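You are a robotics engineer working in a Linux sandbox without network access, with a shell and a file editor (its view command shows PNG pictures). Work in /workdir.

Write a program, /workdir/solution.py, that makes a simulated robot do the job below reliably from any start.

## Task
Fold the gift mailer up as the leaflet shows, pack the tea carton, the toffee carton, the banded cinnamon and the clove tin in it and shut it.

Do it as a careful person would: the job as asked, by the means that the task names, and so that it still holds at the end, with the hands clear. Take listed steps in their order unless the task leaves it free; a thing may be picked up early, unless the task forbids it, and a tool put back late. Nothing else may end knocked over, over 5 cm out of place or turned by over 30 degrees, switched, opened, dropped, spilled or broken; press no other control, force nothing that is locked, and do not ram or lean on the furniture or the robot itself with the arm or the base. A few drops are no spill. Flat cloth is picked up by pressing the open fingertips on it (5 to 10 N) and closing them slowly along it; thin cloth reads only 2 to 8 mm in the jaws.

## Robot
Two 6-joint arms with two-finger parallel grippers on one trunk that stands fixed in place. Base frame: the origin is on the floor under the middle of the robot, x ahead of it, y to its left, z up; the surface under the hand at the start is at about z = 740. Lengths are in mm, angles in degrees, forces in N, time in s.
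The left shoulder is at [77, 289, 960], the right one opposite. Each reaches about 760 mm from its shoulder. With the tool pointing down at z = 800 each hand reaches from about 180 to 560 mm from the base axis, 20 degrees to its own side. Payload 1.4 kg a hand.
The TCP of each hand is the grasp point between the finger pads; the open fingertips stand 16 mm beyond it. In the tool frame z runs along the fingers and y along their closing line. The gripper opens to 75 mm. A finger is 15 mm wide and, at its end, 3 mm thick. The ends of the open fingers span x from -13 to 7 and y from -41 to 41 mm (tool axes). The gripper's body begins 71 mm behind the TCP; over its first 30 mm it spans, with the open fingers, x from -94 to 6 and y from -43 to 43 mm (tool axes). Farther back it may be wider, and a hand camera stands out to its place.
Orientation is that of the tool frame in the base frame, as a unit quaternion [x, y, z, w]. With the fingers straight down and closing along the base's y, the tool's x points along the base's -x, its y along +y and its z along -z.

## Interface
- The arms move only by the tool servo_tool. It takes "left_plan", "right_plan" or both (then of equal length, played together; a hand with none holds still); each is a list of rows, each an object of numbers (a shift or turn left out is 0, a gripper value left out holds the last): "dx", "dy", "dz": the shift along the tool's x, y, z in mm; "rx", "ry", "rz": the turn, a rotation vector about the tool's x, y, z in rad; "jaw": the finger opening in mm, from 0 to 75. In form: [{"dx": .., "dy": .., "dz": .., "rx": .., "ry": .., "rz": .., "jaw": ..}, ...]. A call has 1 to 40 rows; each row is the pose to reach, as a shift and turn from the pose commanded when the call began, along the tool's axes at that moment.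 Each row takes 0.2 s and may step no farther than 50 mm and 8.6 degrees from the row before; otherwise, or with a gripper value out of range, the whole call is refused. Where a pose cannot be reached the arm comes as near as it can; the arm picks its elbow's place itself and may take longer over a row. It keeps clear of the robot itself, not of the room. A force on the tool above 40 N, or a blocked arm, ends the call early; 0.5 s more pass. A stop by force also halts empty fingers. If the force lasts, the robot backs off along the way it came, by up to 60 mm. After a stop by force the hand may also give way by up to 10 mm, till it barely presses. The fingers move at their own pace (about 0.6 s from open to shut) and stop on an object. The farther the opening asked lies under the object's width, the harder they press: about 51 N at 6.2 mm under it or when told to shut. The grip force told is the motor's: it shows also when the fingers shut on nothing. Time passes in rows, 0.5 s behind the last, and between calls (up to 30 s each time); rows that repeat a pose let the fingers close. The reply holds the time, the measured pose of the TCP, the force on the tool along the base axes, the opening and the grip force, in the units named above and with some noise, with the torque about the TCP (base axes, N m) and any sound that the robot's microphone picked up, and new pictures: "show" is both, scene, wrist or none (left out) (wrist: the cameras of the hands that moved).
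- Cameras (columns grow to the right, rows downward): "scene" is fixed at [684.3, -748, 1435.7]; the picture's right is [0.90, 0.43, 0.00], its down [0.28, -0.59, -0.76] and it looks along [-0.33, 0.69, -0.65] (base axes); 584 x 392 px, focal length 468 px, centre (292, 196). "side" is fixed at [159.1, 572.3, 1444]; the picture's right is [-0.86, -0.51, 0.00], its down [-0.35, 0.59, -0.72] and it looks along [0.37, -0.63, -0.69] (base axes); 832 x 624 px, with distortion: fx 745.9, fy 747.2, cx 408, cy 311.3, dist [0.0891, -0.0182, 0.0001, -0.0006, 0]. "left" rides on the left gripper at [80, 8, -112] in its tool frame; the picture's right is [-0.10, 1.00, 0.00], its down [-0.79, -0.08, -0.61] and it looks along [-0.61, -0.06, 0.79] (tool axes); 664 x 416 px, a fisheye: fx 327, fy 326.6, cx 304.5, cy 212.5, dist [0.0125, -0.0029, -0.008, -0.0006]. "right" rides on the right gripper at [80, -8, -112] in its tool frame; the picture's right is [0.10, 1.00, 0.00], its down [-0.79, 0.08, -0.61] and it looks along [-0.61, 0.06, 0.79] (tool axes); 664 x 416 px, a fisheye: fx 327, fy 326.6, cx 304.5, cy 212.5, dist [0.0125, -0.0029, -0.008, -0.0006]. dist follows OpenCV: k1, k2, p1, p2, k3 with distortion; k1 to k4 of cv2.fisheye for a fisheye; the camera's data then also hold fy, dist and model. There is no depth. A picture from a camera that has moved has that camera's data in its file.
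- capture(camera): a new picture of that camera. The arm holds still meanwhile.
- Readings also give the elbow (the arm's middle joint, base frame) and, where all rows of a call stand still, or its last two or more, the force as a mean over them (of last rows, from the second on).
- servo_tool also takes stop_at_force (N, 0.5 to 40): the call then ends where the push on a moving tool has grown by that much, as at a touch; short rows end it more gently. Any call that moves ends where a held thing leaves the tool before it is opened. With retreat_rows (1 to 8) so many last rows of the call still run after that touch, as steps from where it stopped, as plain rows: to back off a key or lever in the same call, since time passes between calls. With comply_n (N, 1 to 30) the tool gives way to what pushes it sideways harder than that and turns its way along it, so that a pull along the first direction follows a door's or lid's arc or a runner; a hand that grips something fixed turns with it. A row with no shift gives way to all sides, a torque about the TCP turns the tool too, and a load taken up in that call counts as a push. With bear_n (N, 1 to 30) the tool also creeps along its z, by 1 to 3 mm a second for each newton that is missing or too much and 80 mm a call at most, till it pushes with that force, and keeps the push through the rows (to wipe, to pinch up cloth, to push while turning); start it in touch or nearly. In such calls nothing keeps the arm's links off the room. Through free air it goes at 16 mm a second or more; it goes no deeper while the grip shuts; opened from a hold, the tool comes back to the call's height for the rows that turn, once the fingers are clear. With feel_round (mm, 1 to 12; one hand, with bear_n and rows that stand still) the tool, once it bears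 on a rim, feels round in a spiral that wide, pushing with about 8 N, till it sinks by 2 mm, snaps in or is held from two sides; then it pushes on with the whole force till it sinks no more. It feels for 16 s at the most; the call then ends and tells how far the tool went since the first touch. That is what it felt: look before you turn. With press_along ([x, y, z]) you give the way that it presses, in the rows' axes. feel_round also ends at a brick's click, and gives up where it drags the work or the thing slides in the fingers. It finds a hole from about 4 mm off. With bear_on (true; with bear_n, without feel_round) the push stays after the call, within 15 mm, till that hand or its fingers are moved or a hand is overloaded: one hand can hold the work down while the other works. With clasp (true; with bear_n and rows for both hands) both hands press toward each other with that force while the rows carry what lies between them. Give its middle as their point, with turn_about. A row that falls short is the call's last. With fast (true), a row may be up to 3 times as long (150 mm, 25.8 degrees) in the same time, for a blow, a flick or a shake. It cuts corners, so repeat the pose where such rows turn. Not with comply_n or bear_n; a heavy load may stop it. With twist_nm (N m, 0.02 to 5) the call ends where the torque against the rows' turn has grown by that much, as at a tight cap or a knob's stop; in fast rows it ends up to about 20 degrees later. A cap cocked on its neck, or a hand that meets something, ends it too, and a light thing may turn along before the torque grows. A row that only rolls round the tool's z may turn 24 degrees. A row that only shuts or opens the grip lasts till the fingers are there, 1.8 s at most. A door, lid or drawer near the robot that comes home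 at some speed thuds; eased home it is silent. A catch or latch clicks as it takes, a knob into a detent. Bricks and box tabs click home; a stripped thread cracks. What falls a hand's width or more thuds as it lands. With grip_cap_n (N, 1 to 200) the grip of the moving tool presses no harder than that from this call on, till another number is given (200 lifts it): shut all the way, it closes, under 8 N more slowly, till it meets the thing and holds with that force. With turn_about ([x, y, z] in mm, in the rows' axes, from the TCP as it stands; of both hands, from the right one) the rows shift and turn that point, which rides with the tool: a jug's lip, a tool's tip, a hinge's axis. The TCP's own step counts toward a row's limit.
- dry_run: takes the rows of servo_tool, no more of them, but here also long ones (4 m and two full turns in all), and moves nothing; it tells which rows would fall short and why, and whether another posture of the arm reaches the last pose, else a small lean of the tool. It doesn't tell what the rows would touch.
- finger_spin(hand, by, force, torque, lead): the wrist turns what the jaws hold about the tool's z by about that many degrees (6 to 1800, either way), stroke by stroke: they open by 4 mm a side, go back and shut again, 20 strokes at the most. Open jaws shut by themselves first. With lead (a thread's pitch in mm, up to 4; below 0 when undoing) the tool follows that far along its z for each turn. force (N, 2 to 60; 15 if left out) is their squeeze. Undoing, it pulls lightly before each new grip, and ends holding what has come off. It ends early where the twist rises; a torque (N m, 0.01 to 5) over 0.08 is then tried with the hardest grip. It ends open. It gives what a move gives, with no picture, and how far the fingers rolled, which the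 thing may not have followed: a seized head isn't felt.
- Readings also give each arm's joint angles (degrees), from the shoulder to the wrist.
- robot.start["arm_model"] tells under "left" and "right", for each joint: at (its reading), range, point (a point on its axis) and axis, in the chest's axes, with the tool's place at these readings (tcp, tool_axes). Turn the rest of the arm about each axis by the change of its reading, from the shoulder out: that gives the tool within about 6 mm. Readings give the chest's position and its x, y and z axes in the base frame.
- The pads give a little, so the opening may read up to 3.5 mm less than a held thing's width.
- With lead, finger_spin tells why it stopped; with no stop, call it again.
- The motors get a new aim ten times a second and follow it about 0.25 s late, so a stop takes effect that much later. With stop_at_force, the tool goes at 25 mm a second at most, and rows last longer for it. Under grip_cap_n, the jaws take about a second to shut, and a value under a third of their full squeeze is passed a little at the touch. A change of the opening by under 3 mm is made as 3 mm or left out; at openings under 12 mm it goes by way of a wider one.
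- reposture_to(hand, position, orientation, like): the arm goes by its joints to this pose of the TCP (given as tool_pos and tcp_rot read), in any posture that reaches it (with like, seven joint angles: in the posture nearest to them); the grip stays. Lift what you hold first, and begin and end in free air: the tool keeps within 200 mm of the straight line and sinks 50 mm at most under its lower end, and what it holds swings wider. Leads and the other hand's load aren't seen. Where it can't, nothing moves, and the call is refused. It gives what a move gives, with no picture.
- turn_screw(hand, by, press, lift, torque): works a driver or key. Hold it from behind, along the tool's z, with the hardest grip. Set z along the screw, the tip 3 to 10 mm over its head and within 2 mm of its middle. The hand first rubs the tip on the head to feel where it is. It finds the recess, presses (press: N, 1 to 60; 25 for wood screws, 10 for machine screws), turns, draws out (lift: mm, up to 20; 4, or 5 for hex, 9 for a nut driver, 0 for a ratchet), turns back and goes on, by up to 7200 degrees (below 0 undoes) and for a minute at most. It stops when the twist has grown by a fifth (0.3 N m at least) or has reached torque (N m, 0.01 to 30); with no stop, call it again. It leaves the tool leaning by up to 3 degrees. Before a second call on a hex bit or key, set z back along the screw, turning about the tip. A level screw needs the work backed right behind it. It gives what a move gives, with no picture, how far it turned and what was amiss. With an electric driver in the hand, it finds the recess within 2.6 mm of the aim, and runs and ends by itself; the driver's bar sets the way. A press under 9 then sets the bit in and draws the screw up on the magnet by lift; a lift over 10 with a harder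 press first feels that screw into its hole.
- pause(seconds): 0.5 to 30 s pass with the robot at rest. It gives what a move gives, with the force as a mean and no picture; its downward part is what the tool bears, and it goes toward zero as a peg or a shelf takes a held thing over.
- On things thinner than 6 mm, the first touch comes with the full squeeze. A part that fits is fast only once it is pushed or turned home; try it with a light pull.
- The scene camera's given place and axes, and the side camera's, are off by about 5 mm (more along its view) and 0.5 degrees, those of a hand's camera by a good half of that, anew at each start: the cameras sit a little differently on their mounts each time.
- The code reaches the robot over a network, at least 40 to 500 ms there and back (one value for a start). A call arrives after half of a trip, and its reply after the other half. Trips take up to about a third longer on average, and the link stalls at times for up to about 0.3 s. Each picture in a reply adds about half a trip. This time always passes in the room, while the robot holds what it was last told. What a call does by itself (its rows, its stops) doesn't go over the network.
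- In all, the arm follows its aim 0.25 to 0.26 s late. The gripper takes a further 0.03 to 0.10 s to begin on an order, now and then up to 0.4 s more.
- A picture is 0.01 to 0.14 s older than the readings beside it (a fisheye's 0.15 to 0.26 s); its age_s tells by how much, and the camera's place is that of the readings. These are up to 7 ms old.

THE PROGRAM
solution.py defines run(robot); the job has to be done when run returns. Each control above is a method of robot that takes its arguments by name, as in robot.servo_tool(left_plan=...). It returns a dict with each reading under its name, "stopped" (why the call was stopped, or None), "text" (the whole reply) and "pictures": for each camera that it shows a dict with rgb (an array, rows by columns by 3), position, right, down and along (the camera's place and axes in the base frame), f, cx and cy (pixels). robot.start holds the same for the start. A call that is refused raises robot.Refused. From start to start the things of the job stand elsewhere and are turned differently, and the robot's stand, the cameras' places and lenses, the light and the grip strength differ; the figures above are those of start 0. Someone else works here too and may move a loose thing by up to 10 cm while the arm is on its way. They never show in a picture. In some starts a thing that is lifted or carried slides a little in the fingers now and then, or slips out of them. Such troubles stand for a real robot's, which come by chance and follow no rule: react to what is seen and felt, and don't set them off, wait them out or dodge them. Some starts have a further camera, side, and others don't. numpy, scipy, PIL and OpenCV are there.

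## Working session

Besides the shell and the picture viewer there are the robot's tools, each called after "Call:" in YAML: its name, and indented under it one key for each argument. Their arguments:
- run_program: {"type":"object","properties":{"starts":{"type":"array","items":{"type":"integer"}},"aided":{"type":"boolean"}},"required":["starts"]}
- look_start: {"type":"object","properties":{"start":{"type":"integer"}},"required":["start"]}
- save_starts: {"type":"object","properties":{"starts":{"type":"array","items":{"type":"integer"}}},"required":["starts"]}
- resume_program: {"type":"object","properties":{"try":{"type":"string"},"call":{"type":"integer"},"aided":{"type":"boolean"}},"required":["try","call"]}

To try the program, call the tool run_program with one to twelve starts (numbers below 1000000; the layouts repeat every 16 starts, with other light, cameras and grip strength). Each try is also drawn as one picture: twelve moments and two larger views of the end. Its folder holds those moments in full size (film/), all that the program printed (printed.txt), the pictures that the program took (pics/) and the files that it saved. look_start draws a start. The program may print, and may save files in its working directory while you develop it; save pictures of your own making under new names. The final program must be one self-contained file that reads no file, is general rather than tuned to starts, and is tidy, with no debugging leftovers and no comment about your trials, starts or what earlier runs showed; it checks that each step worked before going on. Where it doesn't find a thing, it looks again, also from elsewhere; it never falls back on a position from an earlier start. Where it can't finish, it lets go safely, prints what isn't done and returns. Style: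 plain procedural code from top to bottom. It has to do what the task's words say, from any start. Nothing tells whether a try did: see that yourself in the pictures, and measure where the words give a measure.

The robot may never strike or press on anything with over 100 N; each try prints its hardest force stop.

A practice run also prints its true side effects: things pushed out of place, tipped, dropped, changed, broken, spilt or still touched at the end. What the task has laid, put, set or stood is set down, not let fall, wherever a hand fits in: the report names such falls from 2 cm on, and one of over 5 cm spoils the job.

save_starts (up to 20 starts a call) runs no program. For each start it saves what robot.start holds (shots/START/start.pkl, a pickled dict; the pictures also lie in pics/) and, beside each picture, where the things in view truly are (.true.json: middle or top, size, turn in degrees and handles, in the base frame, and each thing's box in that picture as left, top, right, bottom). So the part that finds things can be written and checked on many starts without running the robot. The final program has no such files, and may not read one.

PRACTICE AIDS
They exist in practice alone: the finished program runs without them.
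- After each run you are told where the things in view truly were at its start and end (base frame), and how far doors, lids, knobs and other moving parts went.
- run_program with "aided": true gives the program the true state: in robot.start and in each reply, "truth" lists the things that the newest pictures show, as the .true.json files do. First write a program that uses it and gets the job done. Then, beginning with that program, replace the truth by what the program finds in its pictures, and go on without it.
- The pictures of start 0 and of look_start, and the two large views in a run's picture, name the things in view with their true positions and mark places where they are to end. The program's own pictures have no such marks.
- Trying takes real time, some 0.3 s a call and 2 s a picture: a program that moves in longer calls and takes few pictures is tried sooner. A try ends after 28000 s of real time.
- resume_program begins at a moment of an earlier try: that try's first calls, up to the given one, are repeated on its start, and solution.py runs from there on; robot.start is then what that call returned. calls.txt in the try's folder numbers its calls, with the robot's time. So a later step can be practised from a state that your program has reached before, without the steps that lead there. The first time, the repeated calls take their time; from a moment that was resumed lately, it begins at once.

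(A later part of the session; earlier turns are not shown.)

View /tmp/all_scene.png

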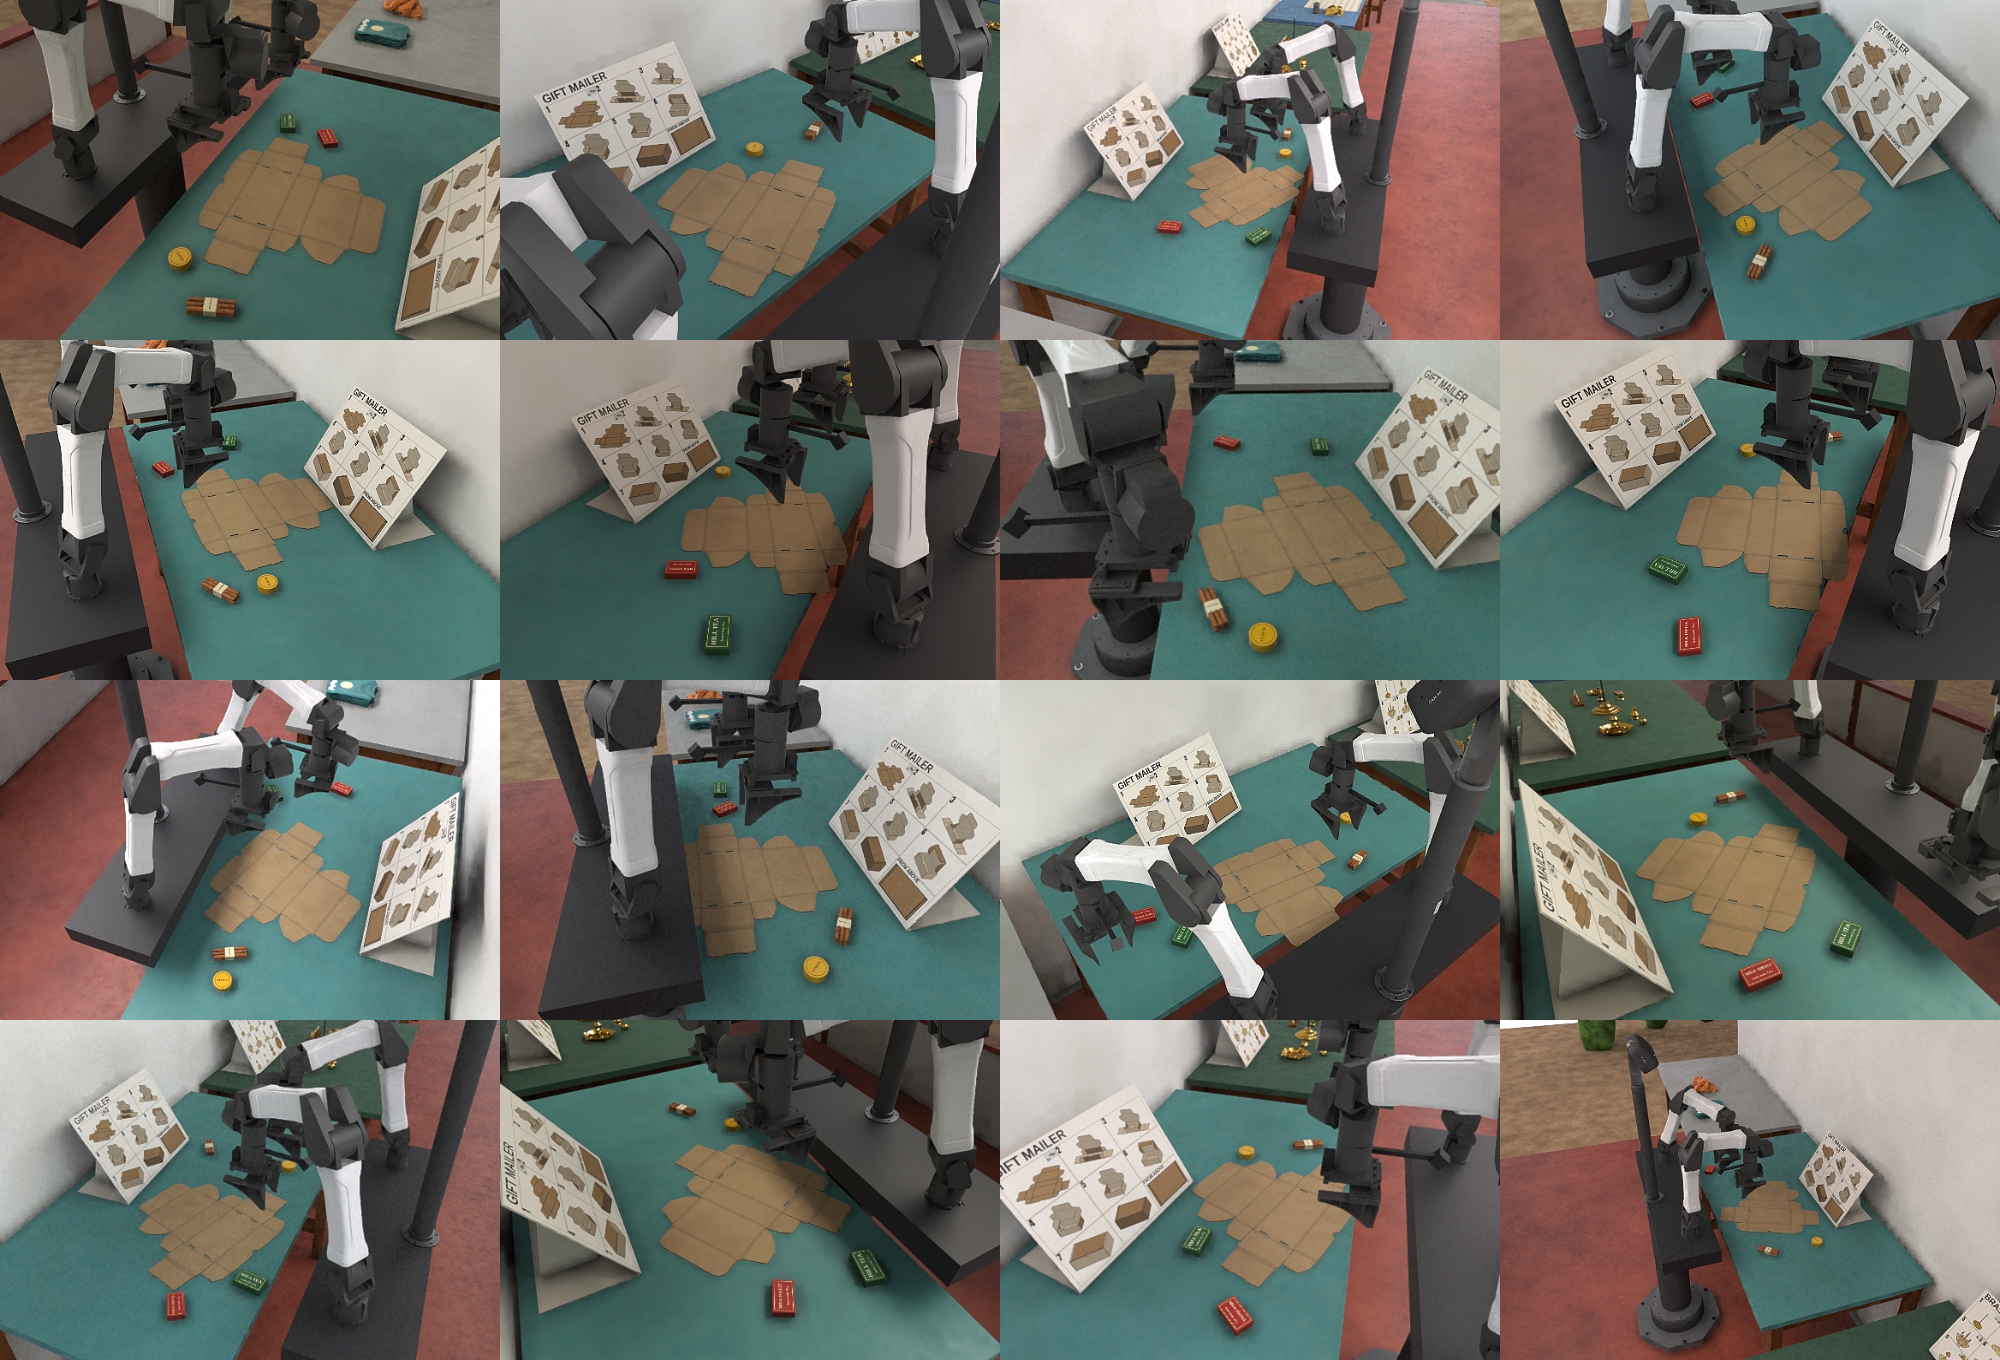

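View /tmp/all_side.png

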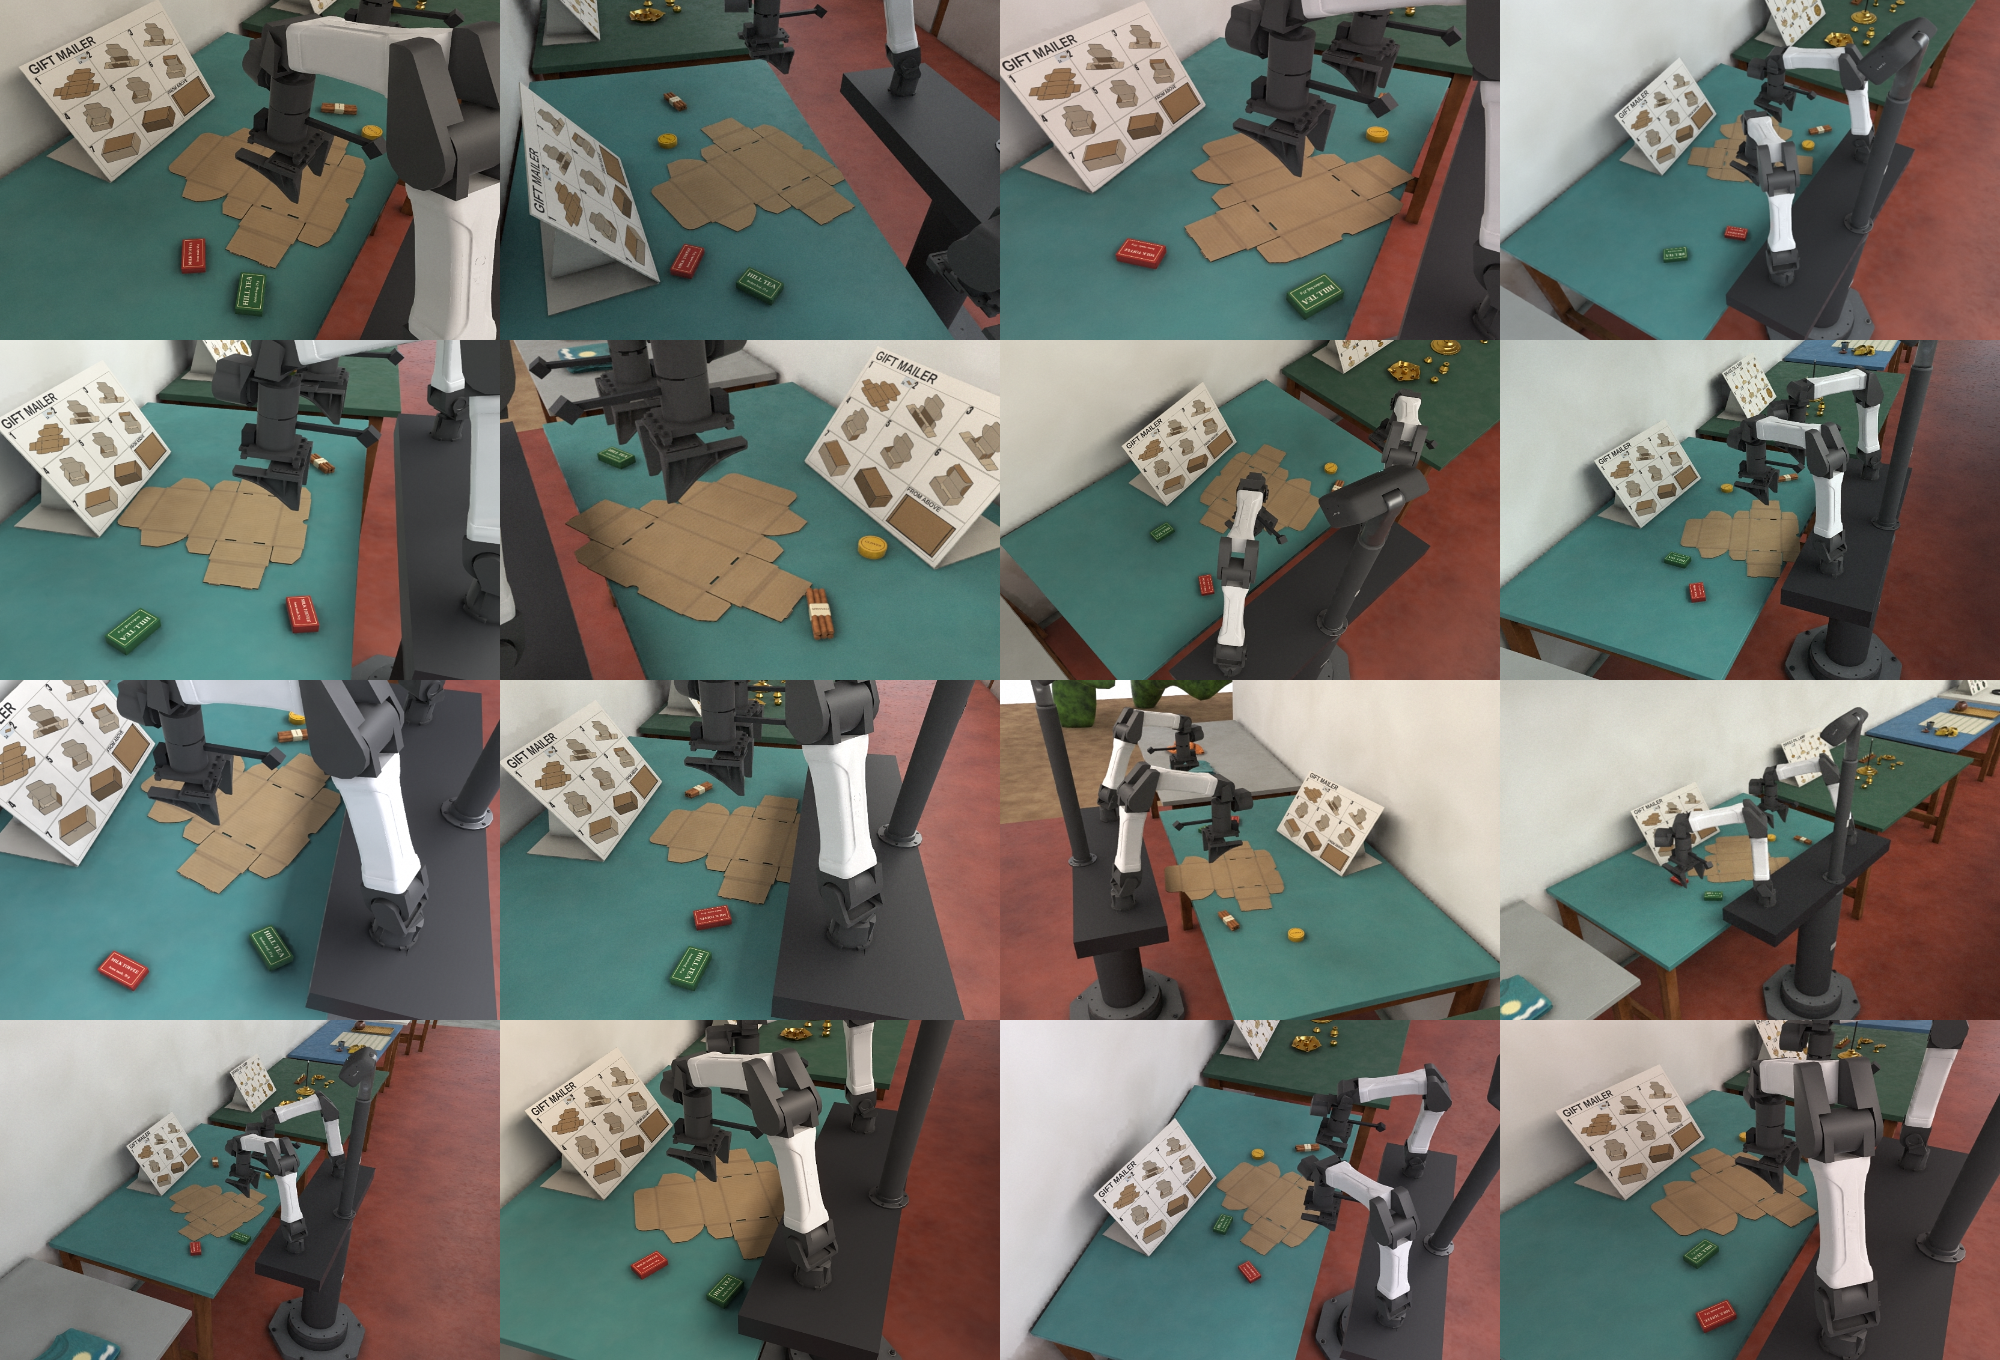

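```bash
cd /workdir; python3 -c "
import cv2,numpy as np
im=cv2.imread('shots/2/pics/000_side.png'); print(im.shape)
im=cv2.imread('shots/0/pics/000_side.png')
src=np.float32([[32,122],[262,0],[358,178],[186,332]]);dst=np.float32([[0,0],[1400,0],[1400,1000],[0,1000]])
cv2.imwrite('/tmp/leaf.png',cv2.warpPerspective(im,cv2.getPerspectiveTransform(src,dst),(1400,1000),flags=cv2.INTER_CUBIC))
"; python3 - <<'E'
import pickle
for s in range(16):
    st=pickle.load(open(f'/workdir/shots/{s}/start.pkl','rb'))
    print(s,[(c,p['rgb'].shape[:2],round(p['f']),p.get('model'),p['position'].round() if c in('scene','side') else '') for c,p in st['pictures'].items()])
E
```

```text
(624, 832, 3)
0 [('scene', (392, 584), 468, None, array([ 684., -748., 1436.])), ('right', (416, 664), 327, 'fisheye', ''), ('left', (416, 664), 327, 'fisheye', ''), ('side', (624, 832), 746, 'radial', array([ 159.,  572., 1444.]))]
1 [('scene', (392, 584), 538, None, array([-127.,  395., 1503.])), ('right', (416, 664), 327, 'fisheye', ''), ('left', (416, 664), 327, 'fisheye', ''), ('side', (624, 832), 794, 'radial', array([ 712.,  642., 1503.]))]
2 [('scene', (392, 584), 538, None, array([  -8., 1351., 1732.])), ('right', (416, 664), 327, 'fisheye', ''), ('left', (416, 664), 327, 'fisheye', ''), ('side', (624, 832), 786, 'radial', array([ 184.,  726., 1365.]))]
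3 [('scene', (392, 584), 538, None, array([  118., -1046.,  1712.])), ('right', (416, 664), 327, 'fisheye', ''), ('left', (416, 664), 327, 'fisheye', ''), ('side', (624, 832), 830, 'radial', array([-214.,  949., 2133.]))]
4 [('scene', (392, 584), 538, None, array([  156., -1018.,  1531.])), ('right', (416, 664), 327, 'fisheye', ''), ('left', (416, 664), 327, 'fisheye', ''), ('side', (624, 832), 787, 'radial', array([ 276.,  813., 1359.]))]
5 [('scene', (392, 584), 435, None, array([  86.,  721., 1341.])), ('right', (416, 664), 327, 'fisheye', ''), ('left', (416, 664), 327, 'fisheye', ''), ('side', (624, 832), 830, 'radial', array([ 176., -649., 1341.]))]
6 [('scene', (392, 584), 510, None, array([  377., -1011.,  1368.])), ('right', (416, 664), 327, 'fisheye', ''), ('left', (416, 664), 327, 'fisheye', ''), ('side', (624, 832), 830, 'radial', array([-219.,  507., 2278.]))]
7 [('scene', (392, 584), 477, None, array([ 134.,  767., 1436.])), ('right', (416, 664), 327, 'fisheye', ''), ('left', (416, 664), 327, 'fisheye', ''), ('side', (624, 832), 830, 'radial', array([-102., 1365., 1823.]))]
8 [('scene', (392, 584), 536, None, array([ 578., -852., 1857.])), ('right', (416, 664), 327, 'fisheye', ''), ('left', (416, 664), 327, 'fisheye', ''), ('side', (624, 832), 830, 'radial', array([ 184.,  712., 1541.]))]
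9 [('scene', (392, 584), 420, None, array([ 162., -761., 1377.])), ('right', (416, 664), 327, 'fisheye', ''), ('left', (416, 664), 327, 'fisheye', ''), ('side', (624, 832), 660, 'radial', array([ 149.,  718., 1377.]))]
10 [('scene', (392, 584), 538, None, array([-318.,  617., 1791.])), ('right', (416, 664), 327, 'fisheye', ''), ('left', (416, 664), 327, 'fisheye', ''), ('side', (624, 832), 830, 'radial', array([   67., -1480.,  1774.]))]
11 [('scene', (392, 584), 499, None, array([ 767.,  764., 1401.])), ('right', (416, 664), 327, 'fisheye', ''), ('left', (416, 664), 327, 'fisheye', ''), ('side', (624, 832), 830, 'radial', array([-785., 1450., 2063.]))]
12 [('scene', (392, 584), 538, None, array([   5.,  961., 1622.])), ('right', (416, 664), 327, 'fisheye', ''), ('left', (416, 664), 327, 'fisheye', ''), ('side', (624, 832), 830, 'radial', array([-330., 1633., 2119.]))]
13 [('scene', (392, 584), 444, None, array([ 658.,  620., 1389.])), ('right', (416, 664), 327, 'fisheye', ''), ('left', (416, 664), 327, 'fisheye', ''), ('side', (624, 832), 830, 'radial', array([ -17.,  914., 1611.]))]
14 [('scene', (392, 584), 452, None, array([ 334.,  622., 1428.])), ('right', (416, 664), 327, 'fisheye', ''), ('left', (416, 664), 327, 'fisheye', ''), ('side', (624, 832), 830, 'radial', array([ 263.,  948., 2168.]))]
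15 [('scene', (392, 584), 538, None, array([ -165., -1757.,  2156.])), ('right', (416, 664), 327, 'fisheye', ''), ('left', (416, 664), 327, 'fisheye', ''), ('side', (624, 832), 630, 'radial', array([  40.,  646., 1448.]))]
```

View /tmp/leaf.png

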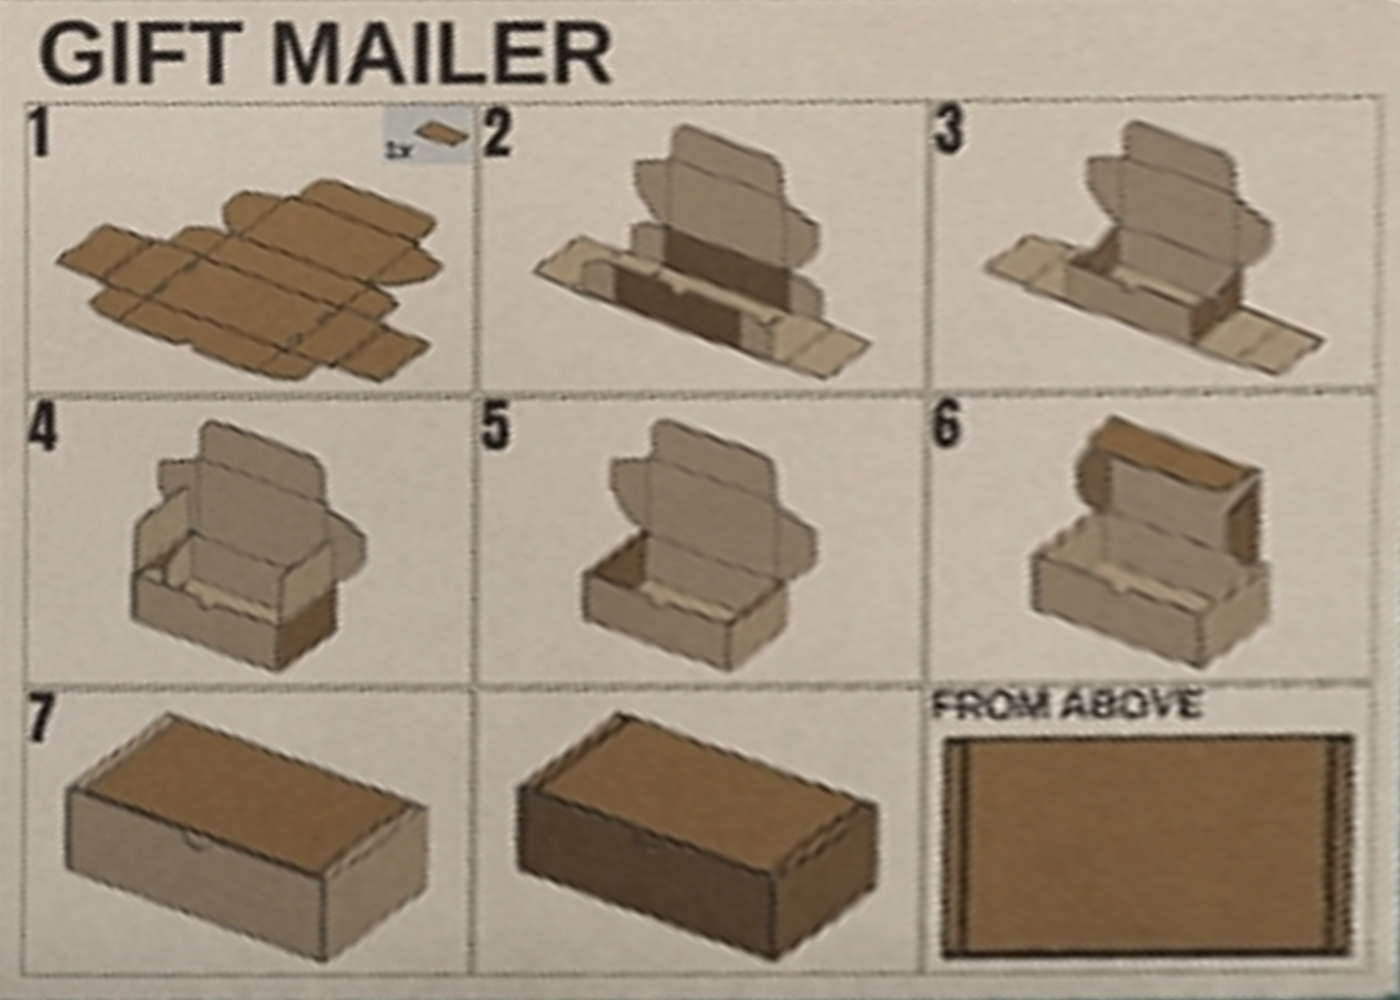

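```bash
cd /workdir; cat > /tmp/a.py <<'E'
import json,pickle,glob,numpy as np,collections
acc=collections.defaultdict(lambda:collections.defaultdict(list))
for s in range(16):
    th={}
    for f in glob.glob(f'shots/{s}/pics/*.true.json'):
        for t in json.load(open(f))['things']: th[t['name']]=t
    m=th['gift mailer'];c=np.array(m['centre'][:2])
    # refine yaw
    a=np.radians(m['yaw']+90)
    R=np.array([[np.cos(a),np.sin(a)],[-np.sin(a),np.cos(a)]])
    for n,t in th.items():
        if n.startswith('gift mailer ') :
            for k in ['centre','pivot','top']:
                if k in t: acc[n][k].append(R@(np.array(t[k][:2])-c))
            if 'handles' in t: acc[n]['h'].append(R@(np.array(t['handles'][0][:2])-c))
            if 'axis' in t: acc[n]['axis'].append(R@np.array(t['axis'][:2]))
            if 'shut_open' in t: acc[n]['so'].append(t['shut_open'])
for n in acc:
    print(n,{k:(np.mean(v,0).round(1).tolist(),len(v)) for k,v in acc[n].items()})
E
python3 /tmp/a.py
cat > lib0.py <<'E'
import numpy as np,cv2
def project(cam,P):
    P=np.asarray(P,float);d=P-np.asarray(cam['position'])
    x=d@np.asarray(cam['right']);y=d@np.asarray(cam['down']);z=d@np.asarray(cam['along'])
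    fx=cam['f'];fy=cam.get('fy',fx);m=cam.get('model')
    if m=='fisheye':
        r=np.hypot(x,y)+1e-9;t=np.arctan2(r,z);k=cam['dist']
        td=t*(1+k[0]*t**2+k[1]*t**4+k[2]*t**6+k[3]*t**8)
        u,v=x/r*td,y/r*td
    else:
        u,v=x/z,y/z
        if m:
            k1,k2,p1,p2,k3=cam['dist'];r2=u*u+v*v;g=1+k1*r2+k2*r2**2+k3*r2**3
            u,v=u*g+2*p1*u*v+p2*(r2+2*u*u),v*g+p1*(r2+2*v*v)+2*p2*u*v
    return np.stack([cam['cx']+fx*u,cam['cy']+fy*v],-1)
E
cat > /tmp/b.py <<'E'
import sys;sys.path.insert(0,'/workdir')
from lib0 import *
import json,pickle,glob
outs=[]
for s,cam in [(1,'side'),(5,'side'),(0,'scene'),(11,'scene')]:
    st=pickle.load(open(f'shots/{s}/start.pkl','rb'))
    m=[t for t in json.load(open(f'shots/{s}/pics/000_{cam}.true.json'))['things'] if t['name']=='gift mailer'][0]
    a=np.radians(m['yaw']+90)
    U,V=np.meshgrid(np.arange(260,-260,-.5),np.arange(320,-160,-.5))  # rows: x, cols: y
    X=m['centre'][0]+np.cos(a)*V-np.sin(a)*U;Y=m['centre'][1]+np.sin(a)*V+np.cos(a)*U
    p=st['pictures'][cam];uv=project(p,np.stack([X,Y,X*0+743],-1)).astype(np.float32)
    outs.append(cv2.remap(p['rgb'][...,::-1].copy(),uv[...,0],uv[...,1],cv2.INTER_CUBIC))
cv2.imwrite('/tmp/top.png',np.vstack([np.hstack(outs[:2]),np.hstack(outs[2:])]))
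E
python3 /tmp/b.py
```

```text
gift mailer inside {'top': ([3.9, -0.1], 16)}
gift mailer left front ear {'centre': ([-86.8, 125.0], 11), 'pivot': ([-88.8, 99.7], 11), 'h': ([-82.8, 144.3], 11), 'axis': ([1.0, -0.0], 11), 'so': ([90.0, 0.0], 11)}
gift mailer left wall top {'centre': ([-0.1, 169.9], 12), 'pivot': ([-0.1, 166.3], 12), 'axis': ([1.0, -0.0], 12), 'so': ([90.0, 0.0], 12)}
gift mailer left inner wall {'centre': ([0.1, 204.2], 11), 'pivot': ([0.2, 172.9], 11), 'h': ([0.1, 227.4], 11), 'axis': ([1.0, -0.0], 11), 'so': ([90.0, 0.0], 11)}
gift mailer left outer wall {'centre': ([-0.1, 135.0], 13), 'pivot': ([-0.1, 103.2], 13), 'axis': ([1.0, 0.0], 13), 'so': ([90.0, 0.0], 13)}
gift mailer right front ear {'centre': ([-86.6, -125.0], 13), 'pivot': ([-88.8, -100.2], 13), 'h': ([-82.7, -144.5], 13), 'axis': ([-1.0, -0.0], 13), 'so': ([90.0, 0.0], 13)}
gift mailer left back ear {'centre': ([86.6, 124.9], 9), 'pivot': ([88.7, 99.9], 9), 'h': ([82.7, 144.5], 9), 'axis': ([1.0, -0.0], 9), 'so': ([90.0, 0.0], 9)}
gift mailer right outer wall {'centre': ([-0.0, -134.9], 14), 'pivot': ([-0.1, -103.3], 14), 'axis': ([-1.0, -0.0], 14), 'so': ([90.0, 0.0], 14)}
gift mailer right wall top {'centre': ([0.2, -169.8], 13), 'pivot': ([0.0, -166.3], 13), 'axis': ([-1.0, -0.0], 13), 'so': ([90.0, 0.0], 13)}
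gift mailer right inner wall {'centre': ([-0.2, -204.4], 11), 'pivot': ([-0.0, -173.2], 11), 'h': ([-0.1, -227.5], 11), 'axis': ([-1.0, -0.0], 11), 'so': ([90.0, 0.0], 11)}
gift mailer front wall {'centre': ([-87.9, -0.2], 14), 'pivot': ([-56.7, -0.2], 14), 'axis': ([-0.0, 1.0], 14), 'so': ([90.0, 0.0], 14)}
gift mailer right back ear {'centre': ([86.6, -125.2], 8), 'pivot': ([88.6, -100.0], 8), 'h': ([82.6, -144.5], 8), 'axis': ([-1.0, -0.0], 8), 'so': ([90.0, 0.0], 8)}
gift mailer back wall {'centre': ([88.1, 0.0], 11), 'pivot': ([56.5, 0.1], 11), 'axis': ([0.0, -1.0], 11), 'so': ([90.0, 0.0], 11)}
gift mailer right lid wing {'centre': ([174.5, -115.5], 5), 'pivot': ([172.7, -92.5], 5), 'h': ([186.1, -138.2], 5), 'axis': ([-1.0, -0.0], 5), 'so': ([90.0, 0.0], 5)}
gift mailer lid {'centre': ([174.5, -0.6], 5), 'pivot': ([119.5, -0.3], 5), 'axis': ([-0.0, -1.0], 5), 'so': ([90.0, 0.0], 5)}
gift mailer tuck flap {'centre': ([257.3, -0.7], 5), 'pivot': ([229.4, -0.9], 5), 'h': ([277.1, -0.9], 5), 'axis': ([-0.0, -1.0], 5), 'so': ([90.0, 0.0], 5)}
gift mailer left lid wing {'centre': ([175.1, 114.7], 5), 'pivot': ([172.8, 91.6], 5), 'h': ([186.3, 137.8], 5), 'axis': ([1.0, -0.0], 5), 'so': ([90.0, 0.0], 5)}
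```

View /tmp/top.png

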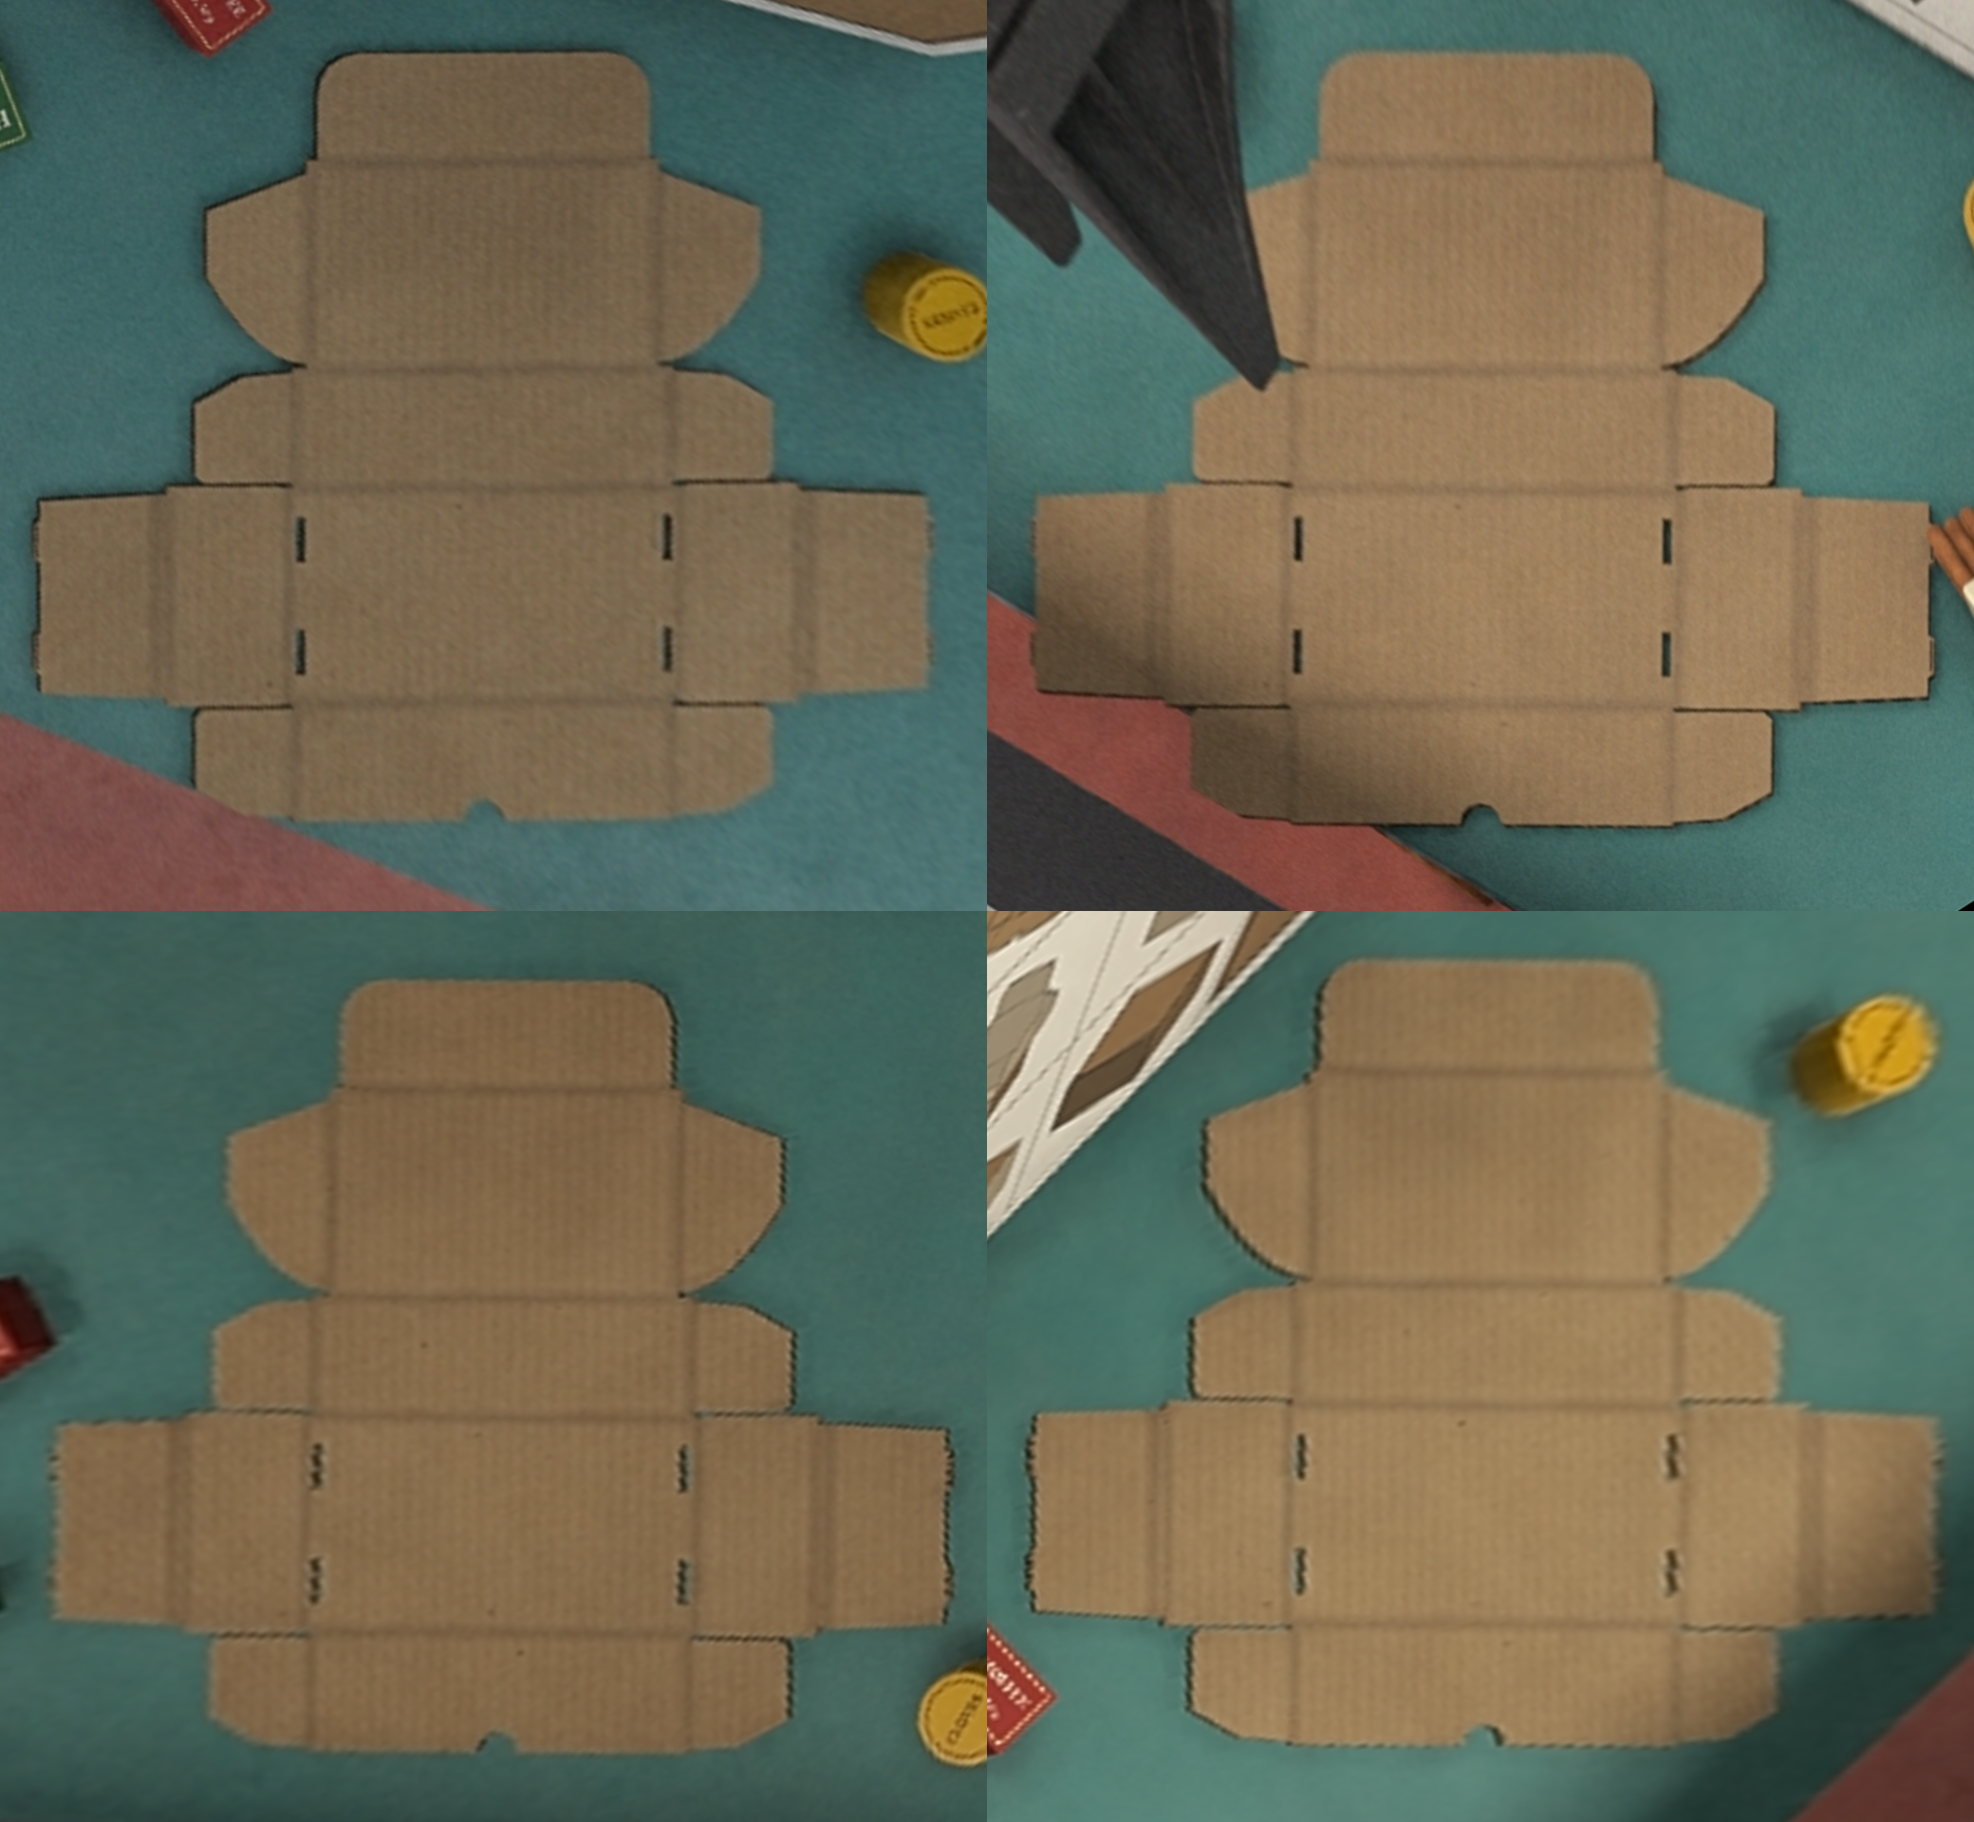

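```bash
cd /workdir; pip list 2>/dev/null | head -40; which gcc g++ cc; python3 -c "
import cv2,numpy as np
def crop(f,x0,y0,x1,y1):
    im=cv2.imread(f)[y0:y1,x0:x1]
    im=(255*(im/255.)**0.6).astype(np.uint8)
    return cv2.resize(im,(660,660),interpolation=cv2.INTER_CUBIC)
a=[crop('shots/2/pics/000_side.png',350,30,680,360),crop('shots/5/pics/000_side.png',20,0,350,330),crop('shots/4/pics/000_side.png',350,20,680,350),crop('shots/0/pics/000_side.png',360,80,690,410),crop('shots/8/pics/000_side.png',200,0,500,300),crop('shots/6/pics/000_scene.png',0,110,280,390)]
cv2.imwrite('/tmp/g.png',np.vstack([np.hstack(a[:3]),np.hstack(a[3:])]))
"
```

```text
which: no gcc in (/usr/local/sbin:/usr/local/bin:/usr/sbin:/usr/bin:/sbin:/bin)
which: no g++ in (/usr/local/sbin:/usr/local/bin:/usr/sbin:/usr/bin:/sbin:/bin)
which: no cc in (/usr/local/sbin:/usr/local/bin:/usr/sbin:/usr/bin:/sbin:/bin)
```

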